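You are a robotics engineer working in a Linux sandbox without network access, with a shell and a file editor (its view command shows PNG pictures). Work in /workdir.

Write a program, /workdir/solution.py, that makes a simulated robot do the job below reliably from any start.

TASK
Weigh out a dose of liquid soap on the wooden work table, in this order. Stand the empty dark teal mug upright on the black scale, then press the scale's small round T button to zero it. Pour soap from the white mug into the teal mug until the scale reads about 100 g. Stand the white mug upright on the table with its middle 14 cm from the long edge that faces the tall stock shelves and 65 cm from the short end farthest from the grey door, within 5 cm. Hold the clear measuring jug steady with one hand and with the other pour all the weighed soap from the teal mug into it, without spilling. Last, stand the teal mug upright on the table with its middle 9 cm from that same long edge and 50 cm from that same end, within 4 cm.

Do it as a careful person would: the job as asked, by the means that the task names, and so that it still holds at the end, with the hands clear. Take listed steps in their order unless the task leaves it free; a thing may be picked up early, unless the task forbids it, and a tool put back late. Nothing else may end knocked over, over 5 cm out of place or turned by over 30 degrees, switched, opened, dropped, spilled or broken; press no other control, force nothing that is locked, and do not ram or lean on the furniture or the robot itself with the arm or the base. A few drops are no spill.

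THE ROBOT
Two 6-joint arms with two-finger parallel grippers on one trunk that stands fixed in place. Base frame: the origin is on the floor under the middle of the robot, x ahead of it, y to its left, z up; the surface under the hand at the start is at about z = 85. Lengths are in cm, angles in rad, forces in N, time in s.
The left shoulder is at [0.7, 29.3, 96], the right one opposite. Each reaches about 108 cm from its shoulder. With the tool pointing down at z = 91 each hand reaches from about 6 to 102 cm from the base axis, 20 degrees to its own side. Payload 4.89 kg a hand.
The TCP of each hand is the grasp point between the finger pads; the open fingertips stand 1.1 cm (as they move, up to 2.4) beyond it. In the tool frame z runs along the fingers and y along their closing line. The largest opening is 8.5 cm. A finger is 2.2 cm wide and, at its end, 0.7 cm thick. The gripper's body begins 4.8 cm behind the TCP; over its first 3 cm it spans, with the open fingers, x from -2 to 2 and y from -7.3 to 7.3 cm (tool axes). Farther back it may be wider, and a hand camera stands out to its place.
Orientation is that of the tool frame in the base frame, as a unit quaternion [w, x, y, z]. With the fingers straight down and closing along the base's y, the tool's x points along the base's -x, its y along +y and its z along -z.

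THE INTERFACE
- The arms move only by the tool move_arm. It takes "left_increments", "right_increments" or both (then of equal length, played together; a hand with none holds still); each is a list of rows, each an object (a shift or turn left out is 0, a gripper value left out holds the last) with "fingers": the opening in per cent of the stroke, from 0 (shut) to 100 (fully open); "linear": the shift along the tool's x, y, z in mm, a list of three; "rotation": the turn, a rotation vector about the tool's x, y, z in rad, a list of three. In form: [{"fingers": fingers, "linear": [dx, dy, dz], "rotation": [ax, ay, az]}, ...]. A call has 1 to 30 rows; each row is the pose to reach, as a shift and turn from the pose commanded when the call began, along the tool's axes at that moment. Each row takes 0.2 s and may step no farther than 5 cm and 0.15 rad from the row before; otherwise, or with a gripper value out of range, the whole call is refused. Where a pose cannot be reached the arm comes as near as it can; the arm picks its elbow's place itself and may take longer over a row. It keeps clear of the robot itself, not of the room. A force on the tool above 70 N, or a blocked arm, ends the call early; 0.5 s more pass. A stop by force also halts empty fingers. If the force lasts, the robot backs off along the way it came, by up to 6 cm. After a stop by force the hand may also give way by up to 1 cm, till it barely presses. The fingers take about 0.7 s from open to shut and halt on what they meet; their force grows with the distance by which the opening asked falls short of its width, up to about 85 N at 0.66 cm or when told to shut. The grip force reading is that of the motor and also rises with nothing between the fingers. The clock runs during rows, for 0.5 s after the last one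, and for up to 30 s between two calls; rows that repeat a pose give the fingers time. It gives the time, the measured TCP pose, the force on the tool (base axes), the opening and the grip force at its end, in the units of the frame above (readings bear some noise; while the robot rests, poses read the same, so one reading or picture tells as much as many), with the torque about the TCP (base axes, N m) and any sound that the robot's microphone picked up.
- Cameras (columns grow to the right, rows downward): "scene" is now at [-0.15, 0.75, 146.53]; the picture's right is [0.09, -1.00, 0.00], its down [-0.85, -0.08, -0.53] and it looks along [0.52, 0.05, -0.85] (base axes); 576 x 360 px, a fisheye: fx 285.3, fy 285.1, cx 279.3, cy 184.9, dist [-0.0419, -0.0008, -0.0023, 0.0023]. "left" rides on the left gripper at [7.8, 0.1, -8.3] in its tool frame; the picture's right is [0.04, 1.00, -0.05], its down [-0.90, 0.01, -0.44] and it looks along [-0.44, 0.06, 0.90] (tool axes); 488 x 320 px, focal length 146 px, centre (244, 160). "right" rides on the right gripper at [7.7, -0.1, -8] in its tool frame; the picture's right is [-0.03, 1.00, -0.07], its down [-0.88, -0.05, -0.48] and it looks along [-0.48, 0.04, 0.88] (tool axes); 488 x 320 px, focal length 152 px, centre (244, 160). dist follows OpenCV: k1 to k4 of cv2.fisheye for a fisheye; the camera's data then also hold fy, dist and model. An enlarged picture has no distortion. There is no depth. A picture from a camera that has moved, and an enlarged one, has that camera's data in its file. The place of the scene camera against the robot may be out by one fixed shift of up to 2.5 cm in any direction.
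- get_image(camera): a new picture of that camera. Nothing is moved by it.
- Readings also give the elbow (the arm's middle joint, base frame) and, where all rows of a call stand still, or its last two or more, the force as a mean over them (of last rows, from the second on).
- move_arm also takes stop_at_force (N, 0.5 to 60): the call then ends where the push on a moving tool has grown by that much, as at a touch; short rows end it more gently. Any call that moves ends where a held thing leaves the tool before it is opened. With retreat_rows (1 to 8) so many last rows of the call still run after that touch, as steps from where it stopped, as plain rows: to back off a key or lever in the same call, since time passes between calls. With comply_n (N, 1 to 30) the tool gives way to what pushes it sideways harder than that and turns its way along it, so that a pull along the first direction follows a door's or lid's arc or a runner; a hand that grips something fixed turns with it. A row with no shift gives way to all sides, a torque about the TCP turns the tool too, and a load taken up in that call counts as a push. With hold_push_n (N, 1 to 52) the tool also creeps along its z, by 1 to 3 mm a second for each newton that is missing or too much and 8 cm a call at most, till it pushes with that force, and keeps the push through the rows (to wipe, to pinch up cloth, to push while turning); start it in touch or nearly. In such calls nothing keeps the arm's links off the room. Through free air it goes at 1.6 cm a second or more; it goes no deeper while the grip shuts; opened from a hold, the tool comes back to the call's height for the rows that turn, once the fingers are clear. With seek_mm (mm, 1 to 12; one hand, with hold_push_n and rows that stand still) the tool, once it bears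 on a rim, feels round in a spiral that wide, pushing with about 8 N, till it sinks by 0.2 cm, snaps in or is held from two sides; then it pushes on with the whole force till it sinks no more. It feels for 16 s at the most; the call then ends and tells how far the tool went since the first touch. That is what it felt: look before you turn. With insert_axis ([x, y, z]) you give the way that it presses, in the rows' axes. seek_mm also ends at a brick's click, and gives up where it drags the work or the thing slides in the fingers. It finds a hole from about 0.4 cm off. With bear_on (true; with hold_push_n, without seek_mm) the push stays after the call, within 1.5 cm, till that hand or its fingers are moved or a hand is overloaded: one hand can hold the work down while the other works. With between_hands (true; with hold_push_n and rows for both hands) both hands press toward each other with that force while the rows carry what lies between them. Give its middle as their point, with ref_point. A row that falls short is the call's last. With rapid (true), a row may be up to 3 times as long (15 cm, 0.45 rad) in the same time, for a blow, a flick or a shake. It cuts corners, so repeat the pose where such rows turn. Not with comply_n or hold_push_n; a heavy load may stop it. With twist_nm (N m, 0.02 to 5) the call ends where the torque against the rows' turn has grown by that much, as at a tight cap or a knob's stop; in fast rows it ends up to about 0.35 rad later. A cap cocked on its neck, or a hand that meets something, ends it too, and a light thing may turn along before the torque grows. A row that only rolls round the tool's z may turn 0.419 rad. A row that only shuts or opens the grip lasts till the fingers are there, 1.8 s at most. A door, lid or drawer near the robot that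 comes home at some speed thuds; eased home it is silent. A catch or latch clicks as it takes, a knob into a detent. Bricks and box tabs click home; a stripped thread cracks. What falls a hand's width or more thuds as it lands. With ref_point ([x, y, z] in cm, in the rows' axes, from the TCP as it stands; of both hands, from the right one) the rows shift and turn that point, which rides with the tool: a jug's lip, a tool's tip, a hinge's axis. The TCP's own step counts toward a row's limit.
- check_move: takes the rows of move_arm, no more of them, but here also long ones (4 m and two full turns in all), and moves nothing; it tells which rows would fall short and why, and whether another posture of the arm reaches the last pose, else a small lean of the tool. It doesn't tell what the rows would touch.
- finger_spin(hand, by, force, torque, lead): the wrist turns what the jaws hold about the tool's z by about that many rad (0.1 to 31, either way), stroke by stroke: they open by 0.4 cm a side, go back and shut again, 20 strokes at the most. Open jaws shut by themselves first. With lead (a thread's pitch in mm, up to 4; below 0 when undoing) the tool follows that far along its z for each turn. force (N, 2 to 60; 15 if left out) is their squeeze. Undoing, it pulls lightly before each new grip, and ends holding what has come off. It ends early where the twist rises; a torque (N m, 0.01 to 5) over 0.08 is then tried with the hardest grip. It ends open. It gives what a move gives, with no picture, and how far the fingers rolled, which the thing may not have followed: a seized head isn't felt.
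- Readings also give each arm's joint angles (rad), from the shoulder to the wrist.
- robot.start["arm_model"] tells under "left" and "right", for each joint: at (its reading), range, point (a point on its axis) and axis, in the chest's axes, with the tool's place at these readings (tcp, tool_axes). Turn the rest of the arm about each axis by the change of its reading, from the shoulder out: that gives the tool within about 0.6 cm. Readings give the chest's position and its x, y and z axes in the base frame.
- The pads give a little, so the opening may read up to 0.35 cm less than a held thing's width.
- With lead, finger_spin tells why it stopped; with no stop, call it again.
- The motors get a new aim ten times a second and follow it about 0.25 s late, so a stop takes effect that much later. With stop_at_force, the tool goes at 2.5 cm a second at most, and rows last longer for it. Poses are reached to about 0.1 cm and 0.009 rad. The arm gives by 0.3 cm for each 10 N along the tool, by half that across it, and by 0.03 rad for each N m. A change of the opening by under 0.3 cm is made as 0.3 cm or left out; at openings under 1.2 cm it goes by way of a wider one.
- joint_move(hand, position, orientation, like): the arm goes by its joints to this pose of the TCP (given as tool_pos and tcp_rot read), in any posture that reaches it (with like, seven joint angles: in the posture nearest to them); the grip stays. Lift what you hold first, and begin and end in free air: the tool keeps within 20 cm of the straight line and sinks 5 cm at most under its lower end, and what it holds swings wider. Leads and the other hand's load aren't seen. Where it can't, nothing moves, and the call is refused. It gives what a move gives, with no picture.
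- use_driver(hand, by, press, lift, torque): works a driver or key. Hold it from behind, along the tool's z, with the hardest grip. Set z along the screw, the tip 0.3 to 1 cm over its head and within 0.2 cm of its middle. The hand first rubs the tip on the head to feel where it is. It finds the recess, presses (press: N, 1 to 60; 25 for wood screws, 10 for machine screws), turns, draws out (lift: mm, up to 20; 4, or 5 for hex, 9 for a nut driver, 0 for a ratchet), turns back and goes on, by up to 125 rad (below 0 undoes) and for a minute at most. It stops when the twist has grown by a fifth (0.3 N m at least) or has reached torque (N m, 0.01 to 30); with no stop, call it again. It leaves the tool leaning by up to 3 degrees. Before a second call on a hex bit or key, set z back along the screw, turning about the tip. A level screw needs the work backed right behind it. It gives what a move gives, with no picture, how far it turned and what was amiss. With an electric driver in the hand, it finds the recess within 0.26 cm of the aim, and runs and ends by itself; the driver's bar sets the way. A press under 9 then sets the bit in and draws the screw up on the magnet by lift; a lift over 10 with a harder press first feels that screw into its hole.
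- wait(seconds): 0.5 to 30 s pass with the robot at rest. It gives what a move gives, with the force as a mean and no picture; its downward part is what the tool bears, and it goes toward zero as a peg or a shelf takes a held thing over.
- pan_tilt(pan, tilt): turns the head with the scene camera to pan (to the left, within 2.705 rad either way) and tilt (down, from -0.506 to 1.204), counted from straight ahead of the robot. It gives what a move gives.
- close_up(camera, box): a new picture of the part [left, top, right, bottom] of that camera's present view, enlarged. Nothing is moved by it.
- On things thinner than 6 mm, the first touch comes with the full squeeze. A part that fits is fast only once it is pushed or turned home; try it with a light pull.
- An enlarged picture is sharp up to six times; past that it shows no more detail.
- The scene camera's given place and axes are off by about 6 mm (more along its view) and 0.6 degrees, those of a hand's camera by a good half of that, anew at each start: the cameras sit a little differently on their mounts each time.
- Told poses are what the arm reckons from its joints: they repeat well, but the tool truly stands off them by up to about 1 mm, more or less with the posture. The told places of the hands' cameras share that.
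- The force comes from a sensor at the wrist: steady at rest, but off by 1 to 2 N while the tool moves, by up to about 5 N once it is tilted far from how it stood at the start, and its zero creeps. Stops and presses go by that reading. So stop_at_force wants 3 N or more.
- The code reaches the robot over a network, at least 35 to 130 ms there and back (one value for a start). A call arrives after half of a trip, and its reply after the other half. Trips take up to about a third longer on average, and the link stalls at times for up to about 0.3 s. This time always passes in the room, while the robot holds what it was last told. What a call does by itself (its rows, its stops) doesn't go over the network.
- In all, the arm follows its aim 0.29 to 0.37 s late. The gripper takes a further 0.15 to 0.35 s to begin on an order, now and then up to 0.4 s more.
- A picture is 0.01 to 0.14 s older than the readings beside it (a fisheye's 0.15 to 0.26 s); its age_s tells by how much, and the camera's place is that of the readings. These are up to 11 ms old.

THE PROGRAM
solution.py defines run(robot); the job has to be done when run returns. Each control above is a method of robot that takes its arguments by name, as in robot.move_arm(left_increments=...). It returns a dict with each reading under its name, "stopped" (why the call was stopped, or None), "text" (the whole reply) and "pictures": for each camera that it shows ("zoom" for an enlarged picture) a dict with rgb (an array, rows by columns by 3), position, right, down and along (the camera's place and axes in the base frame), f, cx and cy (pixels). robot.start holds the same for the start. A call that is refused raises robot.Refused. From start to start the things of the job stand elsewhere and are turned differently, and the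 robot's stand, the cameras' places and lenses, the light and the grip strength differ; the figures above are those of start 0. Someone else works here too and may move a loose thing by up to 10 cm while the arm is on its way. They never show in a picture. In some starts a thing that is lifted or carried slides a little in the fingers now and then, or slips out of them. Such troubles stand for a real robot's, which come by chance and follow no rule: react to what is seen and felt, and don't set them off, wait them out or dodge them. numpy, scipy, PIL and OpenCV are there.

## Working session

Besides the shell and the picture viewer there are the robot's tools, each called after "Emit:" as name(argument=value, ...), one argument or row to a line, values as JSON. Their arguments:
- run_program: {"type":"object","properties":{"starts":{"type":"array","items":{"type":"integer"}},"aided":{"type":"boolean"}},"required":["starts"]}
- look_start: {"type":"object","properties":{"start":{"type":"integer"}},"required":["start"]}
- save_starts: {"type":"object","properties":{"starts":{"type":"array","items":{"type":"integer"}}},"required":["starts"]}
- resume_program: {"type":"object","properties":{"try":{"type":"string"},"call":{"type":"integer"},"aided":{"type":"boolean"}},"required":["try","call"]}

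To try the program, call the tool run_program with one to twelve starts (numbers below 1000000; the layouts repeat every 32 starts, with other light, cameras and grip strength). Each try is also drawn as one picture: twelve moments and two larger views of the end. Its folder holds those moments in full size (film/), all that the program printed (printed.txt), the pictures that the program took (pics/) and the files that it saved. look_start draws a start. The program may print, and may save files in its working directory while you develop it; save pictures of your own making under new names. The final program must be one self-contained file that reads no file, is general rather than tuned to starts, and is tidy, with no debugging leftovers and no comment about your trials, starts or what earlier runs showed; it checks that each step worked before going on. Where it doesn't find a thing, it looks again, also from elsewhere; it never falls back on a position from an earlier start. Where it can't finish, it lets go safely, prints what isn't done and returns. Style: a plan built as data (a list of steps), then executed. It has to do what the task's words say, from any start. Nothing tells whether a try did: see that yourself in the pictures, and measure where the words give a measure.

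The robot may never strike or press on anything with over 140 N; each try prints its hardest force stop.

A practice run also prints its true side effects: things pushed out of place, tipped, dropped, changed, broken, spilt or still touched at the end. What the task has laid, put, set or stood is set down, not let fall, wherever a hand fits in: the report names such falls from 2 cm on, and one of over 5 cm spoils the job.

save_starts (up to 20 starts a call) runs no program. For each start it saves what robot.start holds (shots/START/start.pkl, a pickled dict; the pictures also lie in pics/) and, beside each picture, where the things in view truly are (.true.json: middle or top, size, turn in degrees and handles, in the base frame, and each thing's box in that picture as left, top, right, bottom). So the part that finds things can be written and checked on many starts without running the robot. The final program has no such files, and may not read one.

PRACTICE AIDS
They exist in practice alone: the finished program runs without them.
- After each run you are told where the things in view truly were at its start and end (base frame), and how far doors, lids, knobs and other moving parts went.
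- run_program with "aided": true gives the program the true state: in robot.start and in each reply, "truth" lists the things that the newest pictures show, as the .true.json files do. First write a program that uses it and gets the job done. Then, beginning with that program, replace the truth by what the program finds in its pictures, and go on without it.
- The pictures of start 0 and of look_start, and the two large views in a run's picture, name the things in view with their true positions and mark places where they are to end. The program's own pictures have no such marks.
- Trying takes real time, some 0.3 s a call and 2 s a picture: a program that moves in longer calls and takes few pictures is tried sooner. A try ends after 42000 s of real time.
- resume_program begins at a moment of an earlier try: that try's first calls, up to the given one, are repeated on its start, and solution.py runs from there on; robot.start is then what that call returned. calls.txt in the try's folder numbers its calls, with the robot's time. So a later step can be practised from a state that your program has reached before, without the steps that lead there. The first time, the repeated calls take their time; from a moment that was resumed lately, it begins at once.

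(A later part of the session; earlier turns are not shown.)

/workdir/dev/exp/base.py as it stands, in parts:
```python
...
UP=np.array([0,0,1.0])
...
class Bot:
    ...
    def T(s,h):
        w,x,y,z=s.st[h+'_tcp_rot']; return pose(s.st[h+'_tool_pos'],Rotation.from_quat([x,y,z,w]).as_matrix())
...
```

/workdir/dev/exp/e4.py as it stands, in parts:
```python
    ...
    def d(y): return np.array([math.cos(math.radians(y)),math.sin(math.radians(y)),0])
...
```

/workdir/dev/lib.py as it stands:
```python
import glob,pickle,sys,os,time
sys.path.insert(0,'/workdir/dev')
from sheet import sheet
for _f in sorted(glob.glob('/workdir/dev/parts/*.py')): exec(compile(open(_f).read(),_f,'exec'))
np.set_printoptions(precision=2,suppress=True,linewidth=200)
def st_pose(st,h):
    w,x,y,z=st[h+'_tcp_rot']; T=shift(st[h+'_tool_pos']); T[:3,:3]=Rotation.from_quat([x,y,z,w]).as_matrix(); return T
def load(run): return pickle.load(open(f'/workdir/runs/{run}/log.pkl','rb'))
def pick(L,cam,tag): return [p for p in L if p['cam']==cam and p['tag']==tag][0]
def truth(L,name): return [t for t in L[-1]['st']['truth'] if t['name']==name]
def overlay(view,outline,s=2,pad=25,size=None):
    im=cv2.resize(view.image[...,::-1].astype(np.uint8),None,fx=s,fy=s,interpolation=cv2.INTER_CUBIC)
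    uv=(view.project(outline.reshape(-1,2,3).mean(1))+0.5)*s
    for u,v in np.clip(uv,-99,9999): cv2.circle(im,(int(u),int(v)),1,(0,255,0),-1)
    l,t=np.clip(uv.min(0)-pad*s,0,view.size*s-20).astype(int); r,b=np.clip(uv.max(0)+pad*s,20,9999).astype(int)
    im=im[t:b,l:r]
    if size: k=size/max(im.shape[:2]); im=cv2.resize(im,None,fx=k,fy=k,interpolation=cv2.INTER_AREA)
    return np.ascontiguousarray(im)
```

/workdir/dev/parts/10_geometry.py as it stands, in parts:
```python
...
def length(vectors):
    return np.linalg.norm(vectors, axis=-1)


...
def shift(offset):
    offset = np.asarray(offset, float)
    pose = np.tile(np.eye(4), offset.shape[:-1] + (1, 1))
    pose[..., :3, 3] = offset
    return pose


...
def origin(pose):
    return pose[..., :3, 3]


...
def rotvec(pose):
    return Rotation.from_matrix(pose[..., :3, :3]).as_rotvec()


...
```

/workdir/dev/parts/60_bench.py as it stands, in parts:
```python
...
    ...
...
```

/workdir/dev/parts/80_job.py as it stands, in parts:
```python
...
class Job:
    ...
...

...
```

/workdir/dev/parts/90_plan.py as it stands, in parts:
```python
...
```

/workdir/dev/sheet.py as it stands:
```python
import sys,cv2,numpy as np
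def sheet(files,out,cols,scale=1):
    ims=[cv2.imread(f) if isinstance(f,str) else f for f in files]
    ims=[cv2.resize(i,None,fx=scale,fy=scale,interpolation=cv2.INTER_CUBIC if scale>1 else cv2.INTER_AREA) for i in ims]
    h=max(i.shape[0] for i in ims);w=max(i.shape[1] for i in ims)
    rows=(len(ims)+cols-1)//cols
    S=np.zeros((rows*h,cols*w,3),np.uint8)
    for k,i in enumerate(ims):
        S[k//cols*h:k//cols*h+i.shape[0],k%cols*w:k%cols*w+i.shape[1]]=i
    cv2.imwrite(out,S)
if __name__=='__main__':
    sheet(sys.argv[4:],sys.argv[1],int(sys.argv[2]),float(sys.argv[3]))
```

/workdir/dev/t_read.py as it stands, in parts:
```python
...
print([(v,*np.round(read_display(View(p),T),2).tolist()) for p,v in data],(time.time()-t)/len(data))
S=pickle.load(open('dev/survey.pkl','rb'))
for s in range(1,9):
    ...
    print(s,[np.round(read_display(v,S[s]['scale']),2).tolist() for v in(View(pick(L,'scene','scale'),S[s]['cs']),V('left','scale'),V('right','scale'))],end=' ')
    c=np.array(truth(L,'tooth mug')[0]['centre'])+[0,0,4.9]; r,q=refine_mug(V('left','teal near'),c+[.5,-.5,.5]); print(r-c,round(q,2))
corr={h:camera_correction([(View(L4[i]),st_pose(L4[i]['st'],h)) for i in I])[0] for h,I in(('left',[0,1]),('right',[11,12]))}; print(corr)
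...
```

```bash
cat > dev/parts/50_body.py <<'E'
# ---------------------------------------------------------------- the robot

# A pace is (cm, rad) a row.
BRISK, STEADY, GENTLE, CREEP = (3.6, 0.12), (2.0, 0.08), (0.9, 0.05), (0.25, 0.02)
OPEN, ON_MUG, ON_HANDLE, SHUT = 100, 60, 18, 0


class Body:
    """The robot's controls in terms of tool poses and views."""

    def __init__(self, robot):
        self.robot = robot
        self.readings = dict(robot.start)
        self.aims = {hand: self.tool(hand) for hand in HANDS}
        self.corrections = {camera: np.zeros(3) for camera in HANDS + ("scene",)}
        self.scene = robot.start["pictures"]["scene"]

    def call(self, control, **arguments):
        try:
            reply = getattr(self.robot, control)(**arguments)
        except self.robot.Refused as refusal:
            raise Trouble(f"{control} was refused: {refusal}") from refusal
        self.readings.update(reply)
        return reply

    def tool(self, hand):
        pose = shift(self.readings[f"{hand}_tool_pos"])
        pose[:3, :3] = Rotation.from_quat(np.roll(self.readings[f"{hand}_tcp_rot"], -1)).as_matrix()
        return pose

    def opening(self, hand):
        return self.readings[f"{hand}_gripper_width"]

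    def is_at(self, hand, pose, distance=1.0, angle=0.06):
        miss = np.linalg.inv(pose) @ self.tool(hand)
        return length(origin(miss)) < distance and length(rotvec(miss)) < angle

    def follow(self, hand, path, pace, **options):
        """Move through the tool poses; tells whether the end was reached."""
        rows = paced(np.concatenate([[self.aims[hand]], np.reshape(path, (-1, 4, 4))]), *pace)
        for part in np.array_split(rows, math.ceil(len(rows) / 30)):
            increments = [{"linear": (10 * origin(step)).tolist(), "rotation": rotvec(step).tolist()}
                          for step in np.linalg.inv(self.aims[hand]) @ part]
            stopped = self.call("move_arm", **{f"{hand}_increments": increments}, **options)["stopped"]
            exact = not stopped and self.is_at(hand, part[-1], 0.15, 0.012)
            self.aims[hand] = part[-1] if exact else self.tool(hand)
            if stopped or not self.is_at(hand, part[-1]):
                return False
        return True

    def go(self, hand, path, pace, **options):
        if not self.follow(hand, path, pace, **options):
            raise Trouble(f"the {hand} hand did not get there: {self.readings['stopped'] or 'it fell short'}")

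    def touch(self, hand, pose, force):
        """Creep toward a pose till something pushes back; tells whether something did."""
        self.follow(hand, pose, CREEP, stop_at_force=force)
        return bool(self.readings["stopped"])

    def set_fingers(self, hand, opening):
        self.call("move_arm", **{f"{hand}_increments": [{"fingers": opening}] * 3})

    def wait(self, seconds):
        self.call("wait", seconds=seconds)

    def view(self, camera, picture):
        axes = self.tool(camera)[:3, :3] if camera in HANDS else np.eye(3)
        return View(picture, axes @ self.corrections[camera])

    def look(self, camera):
        return self.view(camera, self.call("get_image", camera=camera)["pictures"][camera])

    def aim_head(self, pan, tilt):
        self.call("pan_tilt", pan=pan, tilt=tilt)
        self.wait(0.5)
        self.scene = self.look("scene").picture

    def look_at(self, camera, point, radius):
        """An enlarged view of what lies within a radius of the point."""
        whole = self.look(camera) if camera in HANDS else self.view(camera, self.scene)
        middle = np.clip(whole.project(point), 10, whole.size - 10)
        half = max(radius * whole.pixels_per_cm(point), 10)
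        box = np.clip([middle - half, middle + half], 0, whole.size).astype(int).ravel().tolist()
        return self.view(camera, self.call("close_up", camera=camera, box=box)["pictures"]["zoom"])


E
cat > dev/parts/60_bench.py <<'E'
# ---------------------------------------------------------------- keeping track of the things

MUGS = ("teal", "white")
THINGS = ("scale", "jug") + MUGS
BULK = {"scale": [(x, y, 4.2, -SCALE_HEIGHT, 0) for x in (-4.4, 4.4) for y in (-7, 0, 7)],
        "jug": [(0, 0, 6.1, -JUG_HEIGHT, 0), (-5.6, 0, 1.8, -3, 0), (8.2, 0, 1.9, -12, 0)],
        **{name: [(0, 0, 3.7, -MUG_HEIGHT, 0)] for name in MUGS}}
LEAST_QUALITY = {"scale": 0.3, "jug": 0.24, "teal": 0.25, "white": 0.2}
# The hands rest at these poses, beside the work and looking at it.
REST = {"left": tool_pose([50, 38, 124], -60 * DEG, 50 * DEG), "right": tool_pose([42, -40, 128], 50 * DEG, 50 * DEG)}
LOOKOUTS = [{"left": tool_pose([80, 30, 122], -60 * DEG, 50 * DEG), "right": tool_pose([72, -36, 131], 50 * DEG, 50 * DEG)},
            {"left": tool_pose([62, 16, 124], -55 * DEG, 60 * DEG), "right": tool_pose([55, -12, 128], 60 * DEG, 60 * DEG)}]


class Bench:
    """Where the table and the things on it were last seen."""

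    def __init__(self, body):
        self.body = body
        self.table = shift(TABLE_TOP * UP)
        self.poses = {}
        self.bystanders = np.empty((0, 5))
        self.lookouts = itertools.cycle(LOOKOUTS)

    def where(self, name):
        return origin(self.poses[name])

    def obstacles(self, ignore=()):
        things = [posts(pose, BULK[name]) for name, pose in self.poses.items() if name not in ignore]
        return np.concatenate([[TRUNK], self.bystanders] + things)

    def overview(self):
        return self.body.look_at("scene", place(self.table, [30, -28, 5]), 44)

    def spots(self, name, height, near):
        spots = table_spots(self.table, 0.7, height)
        return spots[apart(spots, self.where(name)) < 13] if near else spots

    def find(self, name, views, near):
        if name == "scale":
            return fit_scale(views, self.poses[name], 11) if near else find_scale(views, self.table)
        if name == "jug":
            fits = [fit_jug(views if near else [self.body.look_at("scene", rim - 6 * UP, 16)], rim)
                    for rim in spot_jug(views, self.spots(name, JUG_HEIGHT, near))]
            return max(fits, key=lambda fit: fit[1])
        spots = self.spots(name, MUG_HEIGHT, near)
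        on_scale = np.abs(place(np.linalg.inv(self.poses["scale"]), spots)[:, :2]) < np.array(SCALE_SIZE) / 2
        rim, quality = find_mug(views, name, self.table, spots + on_scale.all(-1)[:, None] * SCALE_HEIGHT * UP)
        return shift(rim), quality

    def locate(self, name, views, near=True):
        """Look for a thing, near its last place or anywhere; tells whether it was seen.

        A place that the views only confirm is kept, since it may come from a closer look.
        """
        pose, quality = self.find(name, views, near)
        if quality < LEAST_QUALITY[name]:
            return False
        marks = [(0, 0, 0), (9, 0, 0)]
        if name not in self.poses or apart(place(pose, marks), place(self.poses[name], marks)).max() > 1:
            self.poses[name] = pose
        return True

    def survey(self, views):
        """Find everything from the hand cameras' views, and set the scene camera right by them."""
        table, quality = find_table(views)
        if quality < 0.35:
            raise Trouble("the table's edges are not to be seen")
        self.table, self.poses = table, {}
        for name in ("scale",) + MUGS:
            if not self.locate(name, views, False):
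                raise Trouble(f"the {LABEL[name]} is not to be seen")
        close = [self.body.look_at(hand, self.where("scale"), 22) for hand in HANDS]
        self.poses["scale"], _ = fit_scale(close, self.poses["scale"], 2)
        correction, _ = head_correction(self.overview(), table, self.poses["scale"], [self.where(name) for name in MUGS])
        self.body.corrections["scene"] += correction
        overview = self.overview()
        self.bystanders = find_bystanders(views + [overview], table)
        if not (self.locate("jug", [overview], False) or self.locate("jug", views, False)):
            raise Trouble(f"the {LABEL['jug']} is not to be seen")

    def glance(self, name, hands=()):
        """Look for a thing near its last place with the scene camera and these hands' cameras."""
        views = [self.body.look_at("scene", self.where(name), 22)] + [self.body.look(hand) for hand in hands]
        views = [view for view in views if view.shows(self.where(name))]
        return any(self.locate(name, some) for some in [views] + [[view] for view in views if len(views) > 1])

    def inspect_mug(self, name, hand):
        """Measure a mug's place with the camera of a hand that is close to it."""
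        view = self.body.look(hand)
        if self.locate(name, [view]):
            rim, quality = refine_mug(view, self.where(name))
            if quality > 0.3:
                self.poses[name] = shift(rim)
        elif not self.glance(name):
            raise Trouble(f"the {LABEL[name]} does not stand where it should")

    def weight(self):
        """What the scale's display reads."""
        scale = self.poses["scale"]
        for camera in ("scene",) + HANDS:
            grams, likeness = read_display(self.body.look_at(camera, place(scale, DISPLAY), 14), scale)
            if likeness > 0.8:
                return grams
        raise Trouble("the scale's display cannot be read")


E
python - <<'E'
s=open('/workdir/dev/parts/30_find.py').read()
s=s.replace('''def spot_jug(views, spots):
    merit = np.mean([view.match(jug_body(shift(spots), view.eye), 0.45) for view in views], 0)
    return spots[merit.argmax()]
''','''def spot_jug(views, spots):
    """The likeliest two of these places for the jug's rim."""
    return peaks(spots, np.mean([view.match(jug_body(shift(spots), view.eye), 0.45) for view in views], 0), 2)
''')
s=s.replace('''    for _ in range(3):
        first = spots[merit.argmax()]
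        merit[apart(spots, first) < 3] = -1
''','''    for first in peaks(spots, merit, 3):
''')
s=s.replace('''def camera_correction(''','''def peaks(spots, merit, count):
    """The best spots, at least 3 cm from each other."""
    best = []
    for _ in range(count):
        best.append(spots[merit.argmax()])
        merit = np.where(apart(spots, best[-1]) < 3, -1, merit)
    return best


def camera_correction(''')
open('/workdir/dev/parts/30_find.py','w').write(s)
s=open('/workdir/dev/parts/60_bench.py').read()
s=s.replace('THINGS = ("scale", "jug") + MUGS\n','LABEL = {"scale": "scale", "jug": "measuring jug", "teal": "teal mug", "white": "white mug"}\n')
open('/workdir/dev/parts/60_bench.py','w').write(s)
E
cat > dev/parts/70_choose.py <<'E'
# ---------------------------------------------------------------- choosing how to do things

YAWS = np.arange(-180, 180, 7.5) * DEG
GRIP_POINT = np.array([-0.75, 0, -3.2])
HANDLE_POINT = np.array([9.3, 0, -3.0])
FINGERTIP = np.array([-0.9, 0, 2.3])
BACK, HOVER = shift(-8 * UP), shift(6 * UP)
POUR_GAP, LIP_SHORT, WET_TILT = 1.6, 1.0, 30 * DEG
MOUTH = {"teal": MUG_RIM, "jug": JUG_SPOUT}
FULL_TILT = {"teal": 95 * DEG, "jug": 122 * DEG}


@dataclass
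class Choice:
    """One way to do something: the hand, the tool pose at which it begins, and what else defines it."""
    cost: float
    hand: str
    start: np.ndarray
    detail: object


def ranked(hand, costs, paths, details):
    return [Choice(costs[i], hand, paths[i, 0], details[i]) for i in np.argsort(costs) if np.isfinite(costs[i])]


def pour_path(mouth, radius, way, twist, grip, tilts):
    """Tool poses that tip a mug toward the yaw way over a round mouth; twist is the hand's yaw against it.

    The lip keeps as low as the mug's flank and the hand allow, and is over the mouth from WET_TILT on.
    """
    steep = np.clip(tilts, WET_TILT, math.pi / 2)
    height = ((radius - LIP_SHORT) * np.cos(steep) + POUR_GAP) / np.sin(steep)
    offset = np.where(tilts < WET_TILT, (height * np.sin(tilts) - POUR_GAP) / np.cos(tilts) - radius, -LIP_SHORT)
    tipped = turn("y", tilts) @ shift([-MUG_RIM, 0, 0]) @ turn("z", twist) @ grip
    hand = balls_at(tipped, HAND_BALLS)
    height = np.maximum(height, POUR_GAP - (hand[..., 2] - hand[..., 3]).min(-1))
    return shift(mouth) @ turn("z", way) @ shift(vec(offset, 0, height)) @ tipped


class Planner:
    """Lists the ways to do each action, the roomiest first."""

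    def __init__(self, bench):
        self.bench = bench

    def space(self, hand, ignore=(), other=None, other_grip=None):
        """The obstacles for a hand while the other one is at a tool pose, or else at rest."""
        tool = REST[OTHER[hand]] if other is None else other
        balls = np.concatenate(arm_balls(OTHER[hand], tool, other_grip)) + [0, 0, 0, 1.5]
        return Space(hand, self.bench.table[2, 3], self.bench.obstacles(ignore), balls)

    def picks(self, name, uses):
        """Grips on a standing mug; each of the uses lists, for a hand and a grip, ways to go on with it."""
        choices = []
        for hand, pitch in itertools.product(HANDS, np.arange(25, 70, 10) * DEG):
            grip = tool_pose(GRIP_POINT, 0, pitch)
            tools = shift(self.bench.where(name)) @ turn("z", YAWS) @ grip
            paths = np.stack([tools @ BACK, tools, HOVER @ tools], 1)
            costs = self.space(hand, [name]).cost(paths) + 0.5 * abs(pitch - 45 * DEG)
            if not np.isfinite(costs).any():
                continue
            rolls = solve_arm(hand, tools)[:, 5]
            for use, dead_end in zip(uses, (6, 2)):
                ways = use(hand, grip)
                rolling = np.abs(rolls[:, None] - [solve_arm(hand, way.start)[5] for way in ways])
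                onward = np.where(rolling < 2.5, 0.05 * rolling + [way.cost for way in ways], np.inf)
                costs = costs + onward.min(-1, initial=dead_end)
            choices += ranked(hand, costs, paths, [(yaw, grip) for yaw in YAWS])
        return sorted(choices, key=lambda choice: choice.cost)

    def landings(self, name, rims, penalties, hand, grip):
        """Ways to stand the held mug at one of these places."""
        tools = (shift(rims)[:, None] @ turn("z", YAWS) @ grip).reshape(-1, 4, 4)
        paths = np.stack([HOVER @ tools, tools, tools @ BACK], 1)
        on_scale = rims[0, 2] > self.bench.table[2, 3] + MUG_HEIGHT + SCALE_HEIGHT / 2
        space = self.space(hand, [name] + ["scale"] * int(on_scale))
        costs = np.maximum(space.cost(paths), space.cost(paths[:, :2], grip)) + np.repeat(penalties, len(YAWS))
        return ranked(hand, costs, paths, np.repeat(rims, len(YAWS), 0))

    def presses(self):
        """Ways to press the scale's button with shut fingers."""
        angles = grid(YAWS, np.arange(55, 90, 10) * DEG)
        tools = tool_pose(place(self.bench.poses["scale"], BUTTON), *angles.T) @ shift(-FINGERTIP)
        paths = np.stack([HOVER @ tools, tools], 1)
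        askew = 0.15 * np.abs(wrap(angles[:, 0] - yaw_of(self.bench.poses["scale"]) - math.pi / 2))
        choices = [choice for hand in HANDS for choice in ranked(
            hand, self.space(hand, ["scale"]).cost(shift(UP) @ paths) + askew + 0.5 * np.abs(angles[:, 1] - 65 * DEG), paths, angles)]
        return sorted(choices, key=lambda choice: choice.cost)

    def holds(self, hand):
        """Ways to take the jug by its handle; the detail is the tool's pose in the jug's frame."""
        grips = tool_pose(HANDLE_POINT, math.pi, *grid(np.arange(20, 90, 13) * DEG, [0, math.pi]).T)
        tools = self.bench.poses["jug"] @ grips
        paths = np.stack([tools @ BACK, tools], 1)
        return ranked(hand, self.space(hand, ["jug"]).cost(paths), paths, grips)

    def pour_options(self, source, target, hand, grip, space):
        angles = grid(YAWS[::2], around(0, 50, 25) * DEG)
        tilts = np.linspace(0, FULL_TILT[target], 10)
        paths = pour_path(self.bench.where(target), MOUTH[target], angles[:, :1], angles[:, 1:], grip, tilts)
        paths = np.concatenate([shift(4 * UP) @ paths[:, :1], paths], 1)
        return space.cost(paths, grip) + 0.3 * np.abs(angles[:, 1]), paths, angles

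    def dosings(self, hand, grip):
        """Ways to pour from the white mug into the teal one that leave the display in the scene camera's sight."""
        space = self.space(hand, MUGS)
        display, eye = place(self.bench.poses["scale"], DISPLAY), self.bench.body.scene["position"]
        space.balls = np.concatenate([space.balls, np.linspace([*display, 2.5], [*eye, 0.5], 30)])
        return ranked(hand, *self.pour_options("white", "teal", hand, grip, space))

    def emptyings(self, hand, grip):
        """Ways to empty the teal mug into the jug, each with the hold for the other hand that suits it best."""
        costs, paths, angles = self.pour_options("teal", "jug", hand, grip, self.space(hand, ["teal", "jug"]))
        holds, possible = self.holds(OTHER[hand]), np.isfinite(costs)
        if not holds or not possible.any():
            return []
        balls = np.concatenate(arm_balls(hand, paths[possible], grip), -2)
        joint = []
        for hold in holds:
            coming, there = (self.space(hand, other=tool).balls for tool in (hold.start, self.bench.poses["jug"] @ hold.detail))
            gaps = np.minimum(gap_between(balls[:, 0], coming), gap_between(balls, there).min(-1))
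            joint.append(costs[possible] + hold.cost + unease(gaps / 2))
        details = [(pair, holds[best]) for pair, best in zip(angles[possible], np.argmin(joint, 0))]
        return ranked(hand, np.min(joint, 0), paths[possible], details)


E
cat > dev/parts/80_job.py <<'E'
# ---------------------------------------------------------------- the job

@dataclass
class Load:
    """A mug in a hand: the tool's pose in the mug's frame, and where the mug stood."""
    name: str
    hand: str
    grip: np.ndarray
    home: np.ndarray


class Job:
    def __init__(self, robot):
        self.body = Body(robot)
        self.bench = Bench(self.body)
        self.planner = Planner(self.bench)
        self.load = None
        self.engaged = set()
        self.press_forces = itertools.chain([7, 12], itertools.repeat(22))

    # Moving about

    def carries(self, hand):
        return self.load is not None and self.load.hand == hand

    def travel(self, hand, end):
        """Go to a tool pose round all obstacles; tells whether there was a way."""
        grip, other_grip = (self.load.grip if self.carries(side) else None for side in (hand, OTHER[hand]))
        space = self.planner.space(hand, [self.load.name] if self.load else [], self.body.tool(OTHER[hand]), other_grip)
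        path = space.route(self.body.aims[hand], end, grip)
        if path is not None:
            self.body.go(hand, path[1:], BRISK if grip is None else STEADY)
        return path is not None

    def rest(self, hand):
        if not self.carries(hand) and not self.body.is_at(hand, REST[hand]) and not self.travel(hand, REST[hand]):
            raise Trouble(f"the {hand} hand has no clear way back")

    def begin(self, choices, action):
        """Go to the start of the best choice that can be reached, and give that choice."""
        for choice in choices[:4] + choices[4:60:4]:
            self.rest(OTHER[choice.hand])
            if self.travel(choice.hand, choice.start):
                return choice
        raise Trouble(f"there is no clear way to {action}")

    def reach_in(self, hand, tool):
        self.engaged.add(hand)
        self.body.go(hand, tool, GENTLE, stop_at_force=8)

    def let_go(self, hand):
        """Open the fingers and draw them back."""
        self.body.set_fingers(hand, OPEN)
        self.engaged.discard(hand)
        self.body.go(hand, self.body.aims[hand] @ BACK, GENTLE)

    # Looking

    def tour(self):
        """For each hand, pictures with their tool poses from a lookout and from its resting pose."""
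        lookouts, shots = next(self.bench.lookouts), {hand: [] for hand in HANDS}
        for hand in HANDS:
            self.rest(hand)
        for hand in HANDS:
            if self.travel(hand, lookouts[hand]):
                shots[hand].append((self.body.look(hand).picture, self.body.tool(hand)))
            self.rest(hand)
            shots[hand].append((self.body.look(hand).picture, self.body.tool(hand)))
        return shots

    def views(self, shots):
        return [View(picture, tool[:3, :3] @ self.body.corrections[hand]) for hand in HANDS for picture, tool in shots[hand]]

    def look_for(self, *names):
        """With both hands empty, make sure where these things are now."""
        for hand in HANDS:
            self.rest(hand)
        missing = [name for name in names if not self.bench.glance(name)]
        views = self.views(self.tour()) if missing else []
        for name in missing:
            if not (self.bench.locate(name, views) or self.bench.locate(name, views, False)):
                raise Trouble(f"the {LABEL[name]} is not to be seen standing on the table")

    # Handling mugs

    def has_mug(self, hand):
        return 5.7 < self.body.opening(hand) < 7.7

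    def check_grip(self, upright=True):
        """See how the mug sits in the fingers now; gives the view."""
        load = self.load
        if not self.has_mug(load.hand):
            raise Trouble(f"the {LABEL[load.name]} has left the fingers")
        tool, view = self.body.tool(load.hand), self.body.look(load.hand)
        expected = tool @ np.linalg.inv(load.grip)
        mug, quality = fit_held(view, expected, upright)
        if quality > 0.3 and (upright or length(origin(mug) - origin(expected)) > 0.4):
            load.grip = np.linalg.inv(mug) @ tool
        return view

    def require_firm_grip(self, upright=True):
        self.check_grip(upright)
        ahead, _, up = origin(self.load.grip)
        if up > -1.3 or abs(ahead) > 2.2:
            raise Trouble(f"the {LABEL[self.load.name]} has slid too far in the fingers")

    def close_in(self, name, choice):
        """Bring the open fingers round a mug, looking on the way; gives its pose, or None if it has moved."""
        hand, (yaw, grip) = choice.hand, choice.detail
        for back, leeway in ((4.5, 1.5), (0, 0.8)):
            expected = self.bench.where(name)
            self.bench.inspect_mug(name, hand)
            if apart(expected, self.bench.where(name)) > leeway:
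                return None
            mug = shift(self.bench.where(name)) @ turn("z", yaw)
            self.reach_in(hand, [shift(origin(mug) - expected) @ self.body.aims[hand], mug @ grip @ shift(-back * UP)])
        seen, quality = fit_held(self.body.look(hand), mug, False)
        if quality < 0.3 or length(origin(seen) - origin(mug)) > 1:
            return None
        self.body.go(hand, shift((origin(seen) - origin(mug)) * [1, 1, 0]) @ mug @ grip, CREEP)
        return seen

    def take(self, name, uses):
        """Pick a mug up with the hand and the grip that suit its uses."""
        for _ in range(4):
            choice = self.begin(self.planner.picks(name, uses), f"grip the {LABEL[name]}")
            mug = self.close_in(name, choice)
            if mug is not None:
                break
            if choice.hand in self.engaged:
                self.let_go(choice.hand)
        else:
            raise Trouble(f"the fingers do not get round the {LABEL[name]}")
        hand = choice.hand
        self.body.set_fingers(hand, ON_MUG)
        if not self.has_mug(hand):
            raise Trouble(f"the fingers missed the {LABEL[name]}")
        self.engaged.discard(hand)
        self.load = Load(name, hand, np.linalg.inv(mug) @ self.body.tool(hand), self.bench.where(name))
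        self.body.go(hand, HOVER @ self.body.aims[hand], GENTLE)
        self.require_firm_grip()

    def set_down(self, rim):
        """Lower the held mug from above a place till it stands, let go, and see where it is."""
        self.check_grip()
        name, hand, grip = self.load.name, self.load.hand, self.load.grip
        tool = shift(rim) @ turn("z", yaw_of(self.body.aims[hand] @ np.linalg.inv(grip))) @ grip
        self.body.go(hand, [shift(5 * UP) @ tool, shift(2.5 * UP) @ tool], GENTLE)
        if not self.body.touch(hand, shift(-2.5 * UP) @ tool, 4):
            raise Trouble(f"the {LABEL[name]} met nothing to stand on")
        self.load = None
        self.bench.poses[name] = shift(rim)
        self.let_go(hand)
        self.bench.inspect_mug(name, hand)

    def put_aside(self, toward=None):
        """Stand the held mug back where it was, or else on the bare strip along the table's edge, near a point."""
        load = self.load
        rims = place(self.bench.table, grid(np.arange(44, 66, 4), [-8, -12, -16], [MUG_HEIGHT]))
        choices = self.planner.landings(load.name, load.home[None], [0], load.hand, load.grip) if toward is None else []
        choices = choices[:8] + self.planner.landings(
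            load.name, rims, 0.05 * apart(rims, load.home if toward is None else toward), load.hand, load.grip)
        self.set_down(self.begin(choices, f"put the {LABEL[load.name]} down").detail)

    def ways(self, name, *uses):
        """The ways to do the first use with a mug, which is picked up, or handed over by way of the table, for it."""
        for _ in range(3):
            if not self.load:
                self.look_for(*LABEL)
                self.take(name, uses)
            choices = uses[0](self.load.hand, self.load.grip)
            if choices:
                return choices
            self.put_aside(self.bench.where("scale"))
        raise Trouble(f"neither hand gets the {LABEL[name]} to where it is needed")

    def rim_at(self, spot):
        """Where the rim of a mug is that stands at a Spot."""
        if spot.from_end is None:
            return place(self.bench.poses["scale"], PAN) + MUG_HEIGHT * UP
        return place(self.bench.table, [spot.from_end, -spot.from_edge, MUG_HEIGHT])

    def landing_at(self, name, spot):
        """The use of a mug that stands it at a spot, or as little beside it as need be."""
        offsets = np.concatenate([[0 * UP]] + [ring(share * spot.within, 0, 8)[:, 0] for share in (0.25, 0.5)])
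        return lambda hand, grip: self.planner.landings(name, self.rim_at(spot) + offsets,
                                                        1.5 * length(offsets) / spot.within, hand, grip)

    def tip(self, target, angles, tilt, rate):
        """Tip the held mug over a target to a tilt, by rate a row."""
        tilts = np.linspace(self.tilt, tilt, 2 + int(abs(tilt - self.tilt) / (2 * DEG)))
        path = pour_path(self.bench.where(target), MOUTH[target], *angles, self.load.grip, tilts)
        try:
            self.body.go(self.load.hand, path, (1.5, rate))
        finally:
            self.tilt = tilts[length(rotvec(np.linalg.inv(path) @ self.body.aims[self.load.hand])).argmin()]

    @contextlib.contextmanager
    def pouring(self, target, angles):
        """Gives a function tip(tilt, rate), and rights the mug at the end whatever happens."""
        self.tilt = 0.0
        tip = functools.partial(self.tip, target, angles)
        try:
            yield tip
        finally:
            if self.tilt > WET_TILT:
                tip(WET_TILT, 5 * DEG)
                self.body.wait(2)
            tip(0.0, 4 * DEG)
            self.body.go(self.load.hand, shift(4 * UP) @ self.body.aims[self.load.hand], GENTLE)

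    def trickle(self, tip, grams):
        """Tip further in ever smaller steps till the scale is about to read grams."""
        last, then = self.bench.weight(), self.body.readings["time_s"]
        while self.tilt < FULL_TILT["teal"]:
            self.require_firm_grip(False)
            self.body.wait(0.8)
            reading, now = self.bench.weight(), self.body.readings["time_s"]
            flow = max(reading - last, 0) / (now - then)
            if reading + 0.5 * flow >= grams - 1.5:
                return
            if reading < last - 10:
                raise Trouble("the scale's reading has dropped")
            lacking = grams - reading - SOAP_LAG * flow
            if lacking > 1:
                tip(self.tilt + np.clip(lacking / 14, 0.4, 3) * DEG, 2 * DEG)
            last, then = reading, now

    def make_safe(self):
        """Stand a held mug down, let go of everything and bring both hands to rest."""
        if self.load and not self.has_mug(self.load.hand):
            self.engaged.add(self.load.hand)
            self.load = None
        for hand in sorted(self.engaged):
            self.let_go(hand)
        if self.load:
            self.check_grip()
            self.put_aside()
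        for hand in HANDS:
            self.rest(hand)
            if self.body.opening(hand) < 8.3:
                self.body.set_fingers(hand, OPEN)

    # The steps. Each can be begun again after make_safe.

    def survey(self):
        self.body.aim_head(0.0, 0.75)
        shots = self.tour()
        for hand in HANDS:
            correction, quality = camera_correction([(View(picture), tool) for picture, tool in shots[hand]])
            self.body.corrections[hand] = correction * (quality > 0.35)
        self.bench.survey(self.views(shots))

    def stand(self, name, spot):
        if not self.load:
            self.look_for(name)
            if apart(self.bench.where(name), self.rim_at(spot)) < 0.7 * spot.within:
                return
        for _ in range(3):
            choice = self.begin(self.ways(name, self.landing_at(name, spot)), f"stand the {LABEL[name]} there")
            goal = self.rim_at(spot)
            if spot.from_end is None:
                self.bench.glance("scale", [choice.hand])
            if apart(goal, self.rim_at(spot)) < 2:
                break
        self.set_down(choice.detail + self.rim_at(spot) - goal)
        if apart(self.bench.where(name), self.rim_at(spot)) > 0.7 * spot.within:
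            raise Trouble(f"the {LABEL[name]} stands beside its place")

    def zero_scale(self):
        self.look_for(*LABEL)
        self.stand("teal", ON_SCALE)
        for _ in range(3):
            expected = place(self.bench.poses["scale"], BUTTON)
            choice = self.begin(self.planner.presses(), "press the button")
            self.bench.glance("scale", [choice.hand])
            scale, quality = refine_scale(self.body.look(choice.hand), self.bench.poses["scale"])
            if quality > 0.25 and apart(place(scale, BUTTON), expected) < 1.5:
                break
        else:
            raise Trouble("the button is not where it should be")
        hand, tool = choice.hand, tool_pose(place(scale, BUTTON), *choice.detail) @ shift(-FINGERTIP)
        self.body.set_fingers(hand, SHUT)
        self.body.go(hand, shift(1.2 * UP) @ tool, GENTLE)
        pressed = self.body.touch(hand, shift(-1.5 * UP) @ tool, next(self.press_forces))
        self.body.go(hand, HOVER @ tool, GENTLE)
        self.make_safe()
        if not pressed or self.bench.weight() != 0:
            raise Trouble("the scale does not read zero")

    def weigh_out(self, grams, next_spot):
        if self.bench.weight() < grams - DOSE_SHORT:
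            for _ in range(3):
                choice = self.begin(self.ways("white", self.planner.dosings, self.landing_at("white", next_spot)), "pour")
                expected = self.bench.where("teal")
                self.require_firm_grip()
                if not self.bench.glance("teal", HANDS):
                    raise Trouble("the teal mug is not to be seen on the scale")
                if apart(expected, self.bench.where("teal")) < 2:
                    break
                self.bench.glance("scale")
            with self.pouring("teal", choice.detail) as tip:
                tip(WET_TILT, 3 * DEG)
                for _ in range(3):
                    self.trickle(tip, grams)
                    reached = self.tilt
                    tip(reached - 10 * DEG, 6 * DEG)
                    self.body.wait(3)
                    if self.bench.weight() >= grams - DOSE_SHORT:
                        break
                    tip(reached - 1 * DEG, 2 * DEG)
        reading = self.bench.weight()
        if abs(reading - grams) > DOSE_WITHIN:
            raise Trouble(f"the scale reads {reading} g")

    def hold_jug(self, hold):
        """Take the jug by its handle; tells whether it was still where the hold was planned."""
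        self.begin([hold], "take the jug's handle")
        expected = place(self.bench.poses["jug"], HANDLE_POINT)
        if not self.bench.glance("jug", [hold.hand]):
            raise Trouble("the measuring jug is not to be seen")
        if apart(expected, place(self.bench.poses["jug"], HANDLE_POINT)) > 2:
            return False
        tool = self.bench.poses["jug"] @ hold.detail
        self.reach_in(hold.hand, [tool @ BACK, tool])
        self.body.set_fingers(hold.hand, ON_HANDLE)
        self.require_hold(hold.hand)
        return True

    def require_hold(self, hand):
        if not 1.7 < self.body.opening(hand) < 3.2:
            raise Trouble("the fingers are not on the jug's handle")

    def empty_into_jug(self, next_spot):
        for _ in range(3):
            choice = self.begin(self.ways("teal", self.planner.emptyings, self.landing_at("teal", next_spot)), "pour")
            angles, hold = choice.detail
            if self.hold_jug(hold):
                break
        else:
            raise Trouble("the measuring jug does not stay in its place")
        self.require_firm_grip()
        with self.pouring("jug", angles) as tip:
            for tilt, rate, pause in ((50 * DEG, 3, 0.5), (75 * DEG, 1, 2), (95 * DEG, 1, 3), (FULL_TILT["jug"], 2, 20)):
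                self.require_hold(hold.hand)
                tip(tilt, rate * DEG)
                self.body.wait(pause)
                self.check_grip(False)
        view = self.check_grip()
        level = soap_level(view, self.body.tool(choice.hand) @ np.linalg.inv(self.load.grip))
        self.let_go(hold.hand)
        if level > 2:
            raise Trouble("soap is left in the teal mug")


E
cat > dev/parts/90_plan.py <<'E'
# ---------------------------------------------------------------- the plan

@dataclass
class Spot:
    """A place on the table by its distances from the shelves' edge and the near end; without them, the scale's pan."""
    within: float
    from_edge: float = None
    from_end: float = None


@dataclass
class Step:
    words: str
    action: object
    arguments: tuple = ()


ON_SCALE, WHITE_SPOT, TEAL_SPOT = Spot(4), Spot(5, 14, 65), Spot(4, 9, 50)
DOSE, DOSE_SHORT, DOSE_WITHIN = 100, 3, 15
SOAP_LAG = 2.3
ATTEMPTS = 4

PLAN = [
    Step("find the table and the things on it", Job.survey),
    Step("stand the teal mug on the scale", Job.stand, ("teal", ON_SCALE)),
    Step("zero the scale", Job.zero_scale),
    Step("pour 100 g of soap into the teal mug", Job.weigh_out, (DOSE, WHITE_SPOT)),
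    Step("stand the white mug at its place", Job.stand, ("white", WHITE_SPOT)),
    Step("hold the jug and pour the soap into it", Job.empty_into_jug, (TEAL_SPOT,)),
    Step("stand the teal mug at its place", Job.stand, ("teal", TEAL_SPOT)),
    Step("make sure that the white mug is still at its place", Job.stand, ("white", WHITE_SPOT)),
    Step("make sure that the teal mug is still at its place", Job.stand, ("teal", TEAL_SPOT)),
    Step("bring the hands clear", Job.make_safe),
]


def carry_out(job, step):
    """Try a step a few times, letting go safely after each failure; tells whether it was done."""
    for _ in range(ATTEMPTS):
        try:
            step.action(job, *step.arguments)
            return True
        except Trouble as trouble:
            print(f"Trouble while trying to {step.words}: {trouble}.")
        for _ in range(2):
            try:
                job.make_safe()
                break
            except Trouble as trouble:
                print(f"Trouble while letting go: {trouble}.")
        else:
            break
    return False


def run(robot):
    job = Job(robot)
    for number, step in enumerate(PLAN):
        if not carry_out(job, step):
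            print("Not done: " + "; ".join(left.words for left in PLAN[number:]) + ".")
            return
    print("The job is done.")
E
sed -i 's/^import itertools/import contextlib\nimport functools\nimport itertools/' dev/parts/00_head.py; cat dev/parts/*.py | wc -l
```

```text
1504
```

```bash
cd /workdir && wc -l dev/parts/* | tail -20 && cat > dev/t_plan.py <<'E'
import sys; sys.path.insert(0,'dev')
import lib
from lib import *
S=pickle.load(open('dev/survey.pkl','rb'))
class Fake:
    class Refused(Exception): pass
    def __init__(s,n):
        s.start=pickle.load(open(f'shots/{n}/start.pkl','rb')); s.T={h:st_pose(s.start,h) for h in HANDS}; s.w={h:8.5 for h in HANDS}; s.t=0; s.n=0
    def reply(s):
        r={'stopped':None,'time_s':s.t}; s.n+=1
        for h in HANDS: r.update({h+'_tool_pos':origin(s.T[h]),h+'_tcp_rot':np.roll(Rotation.from_matrix(s.T[h][:3,:3]).as_quat(),1),h+'_gripper_width':s.w[h]})
        return r
    def wait(s,seconds): s.t+=seconds; return s.reply()
    def move_arm(s,**k):
        for h in HANDS:
            B=s.T[h]
            for r in k.get(h+'_increments',[]):
                D=shift(np.array(r.get('linear',[0,0,0]))/10); D[:3,:3]=Rotation.from_rotvec(r.get('rotation',[0,0,0])).as_matrix(); d=np.linalg.inv(s.T[h])@B@D
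                assert length(origin(d))<5 and length(rotvec(d))<.15; s.T[h]=B@D; s.t+=.2
                if 'fingers' in r: s.w[h]={100:8.5,60:6.9,18:2.2,0:0}[r['fingers']]
        s.t+=.5; r=s.reply()
        if k.get('stop_at_force') in(4,7): r['stopped']='touch'
        return r
def play(n,jiggle=None,verbose=True):
    L=load(f'007_start{n}'); job=Job(Fake(n)); b=job.bench; out=[]
    b.glance=lambda *a:True; b.inspect_mug=lambda *a:None; job.body.look=lambda c:None
    lib.fit_held=lambda v,m,u:(m,1); lib.refine_scale=lambda v,g:(g,1); lib.soap_level=lambda *a:0
    st={'g':0}
    def weight():
        if job.load and job.load.name=='white': st['g']=max(st['g'],int((getattr(job,'tilt',0)/DEG-48)*5))
        return st['g']
    b.weight=weight
    for h in HANDS: job.rest(h)
    b.table=S[n]['table']; b.bystanders=S[n]['posts']; b.poses={'scale':S[n]['scale'],'jug':S[n]['jug'],**{m:shift(np.array(t['centre'])+4.9*UP) for m,t in zip(MUGS,truth(L,'tooth mug'))}}
    if jiggle: jiggle(b)
    old=job.begin
    def begin(ch,act):
        c=old(ch,act); z=c.start[:3,2]; d=c.detail
        extra=f" tw{(d[0] if isinstance(d,tuple) else d)[1]/DEG:.0f}" if act=='pour' else ''
        out.append(f"{act.split()[0]}:{c.hand[0]} y{math.atan2(z[1],z[0])/DEG:.0f} p{-math.asin(z[2])/DEG:.0f}{extra} c{c.cost:.1f}"+(f"#{[x is c for x in ch].index(True)}" if c is not ch[0] else '')); return c
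    job.begin=begin; t=time.time(); ok=all(carry_out(job,s) for s in PLAN[1:])
    if verbose or not ok: print(n,ok,' | '.join(out),'cpu',round(time.time()-t),'sim',round(job.body.robot.t),'calls',job.body.robot.n,flush=True)
    return ok
if __name__=='__main__':
    for n in map(int,sys.argv[1:]): play(n)
E
python dev/t_plan.py 1 2 3 4 5 6 7 8
```

```text
   38 dev/parts/00_head.py
  103 dev/parts/10_geometry.py
  110 dev/parts/20_view.py
  322 dev/parts/30_find.py
   22 dev/parts/34_font.py
   36 dev/parts/35_read.py
  137 dev/parts/40_arm.py
   86 dev/parts/50_body.py
  107 dev/parts/60_bench.py
  126 dev/parts/70_choose.py
  355 dev/parts/80_job.py
   62 dev/parts/90_plan.py
 1504 total
1 True grip:l y-82 p45 c0.3 | stand:l y-150 p45 c0.0 | press:l y-90 p65 c0.4 | grip:l y-90 p45 c0.6 | pour:l y-120 p45 tw0 c0.2 | stand:l y-60 p45 c0.1 | grip:r y82 p45 c1.1 | pour:r y80 p45 tw50 c0.5 | take:l y-92 p33 c0.0 | stand:r y-15 p45 c0.3 cpu 8 sim 277 calls 117
2 True grip:l y-112 p45 c0.2 | stand:l y-142 p45 c0.0 | press:l y-90 p65 c0.4 | grip:l y-75 p45 c1.0 | pour:l y-120 p45 tw0 c0.2 | stand:l y-60 p45 c0.1 | grip:l y-105 p25 c3.3 | pour:l y-55 p25 tw50 c2.6 | take:r y-169 p59 c0.5 | stand:l y-98 p25 c0.2 cpu 9 sim 276 calls 116
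3 True grip:l y-105 p45 c0.3 | stand:l y-150 p45 c0.0 | press:l y-98 p65 c0.4 | grip:l y-60 p45 c0.8 | pour:l y-135 p45 tw0 c0.1 | stand:l y-67 p45 c0.1 | grip:l y-120 p25 c2.2 | pour:l y-80 p25 tw25 c1.6 | take:r y175 p59 c0.5 | stand:l y-68 p25 c0.2 cpu 9 sim 277 calls 116
4 True grip:l y-105 p45 c0.2 | stand:l y-158 p45 c0.1 | press:l y-98 p65 c0.4 | grip:r y-68 p35 c1.4 | pour:r y5 p35 tw-25 c1.0#24 | stand:r y-38 p35 c0.4 | grip:r y90 p45 c1.0 | pour:r y85 p45 tw25 c0.4 | take:l y-34 p46 c0.1 | stand:r y-45 p45 c0.2 cpu 9 sim 300 calls 120
5 True grip:l y-82 p45 c0.2 | stand:l y-128 p45 c0.0 | press:l y-82 p65 c0.4 | grip:l y-60 p45 c1.0 | pour:l y-135 p45 tw0 c0.2 | stand:l y-53 p45 c0.1 | grip:r y68 p45 c1.0 | pour:r y130 p45 tw-50 c0.4 | take:l y-77 p46 c0.0 | stand:r y68 p45 c0.3 cpu 8 sim 271 calls 116
6 True grip:l y-98 p45 c0.2 | stand:l y-128 p45 c0.0 | press:l y-90 p65 c0.4 | grip:l y-82 p45 c0.6 | pour:l y-135 p45 tw0 c0.1 | stand:l y-53 p45 c0.2 | grip:l y-120 p45 c0.8 | pour:l y180 p45 tw0 c0.3 | take:r y104 p33 c0.0 | stand:l y-60 p45 c0.2 cpu 9 sim 274 calls 117
7 True grip:l y-90 p45 c0.2 | stand:l y-135 p45 c0.0 | press:l y-90 p65 c0.4 | grip:l y-38 p45 c0.7 | pour:l y-120 p45 tw0 c0.2 | stand:l y-52 p45 c0.1 | grip:l y-120 p45 c0.7 | pour:l y180 p45 tw0 c0.2 | take:r y95 p33 c0.0 | stand:l y-45 p45 c0.2 cpu 8 sim 273 calls 117
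8 True grip:l y-98 p45 c0.2 | stand:l y-127 p45 c0.0 | press:l y-98 p65 c0.4 | grip:r y-60 p55 c1.9 | pour:r y90 p55 tw0 c0.3 | stand:r y37 p55 c0.3 | grip:r y52 p45 c1.1 | pour:r y65 p45 tw50 c0.5 | take:l y-102 p33 c0.0 | stand:r y-38 p45 c0.3 cpu 8 sim 292 calls 119
```

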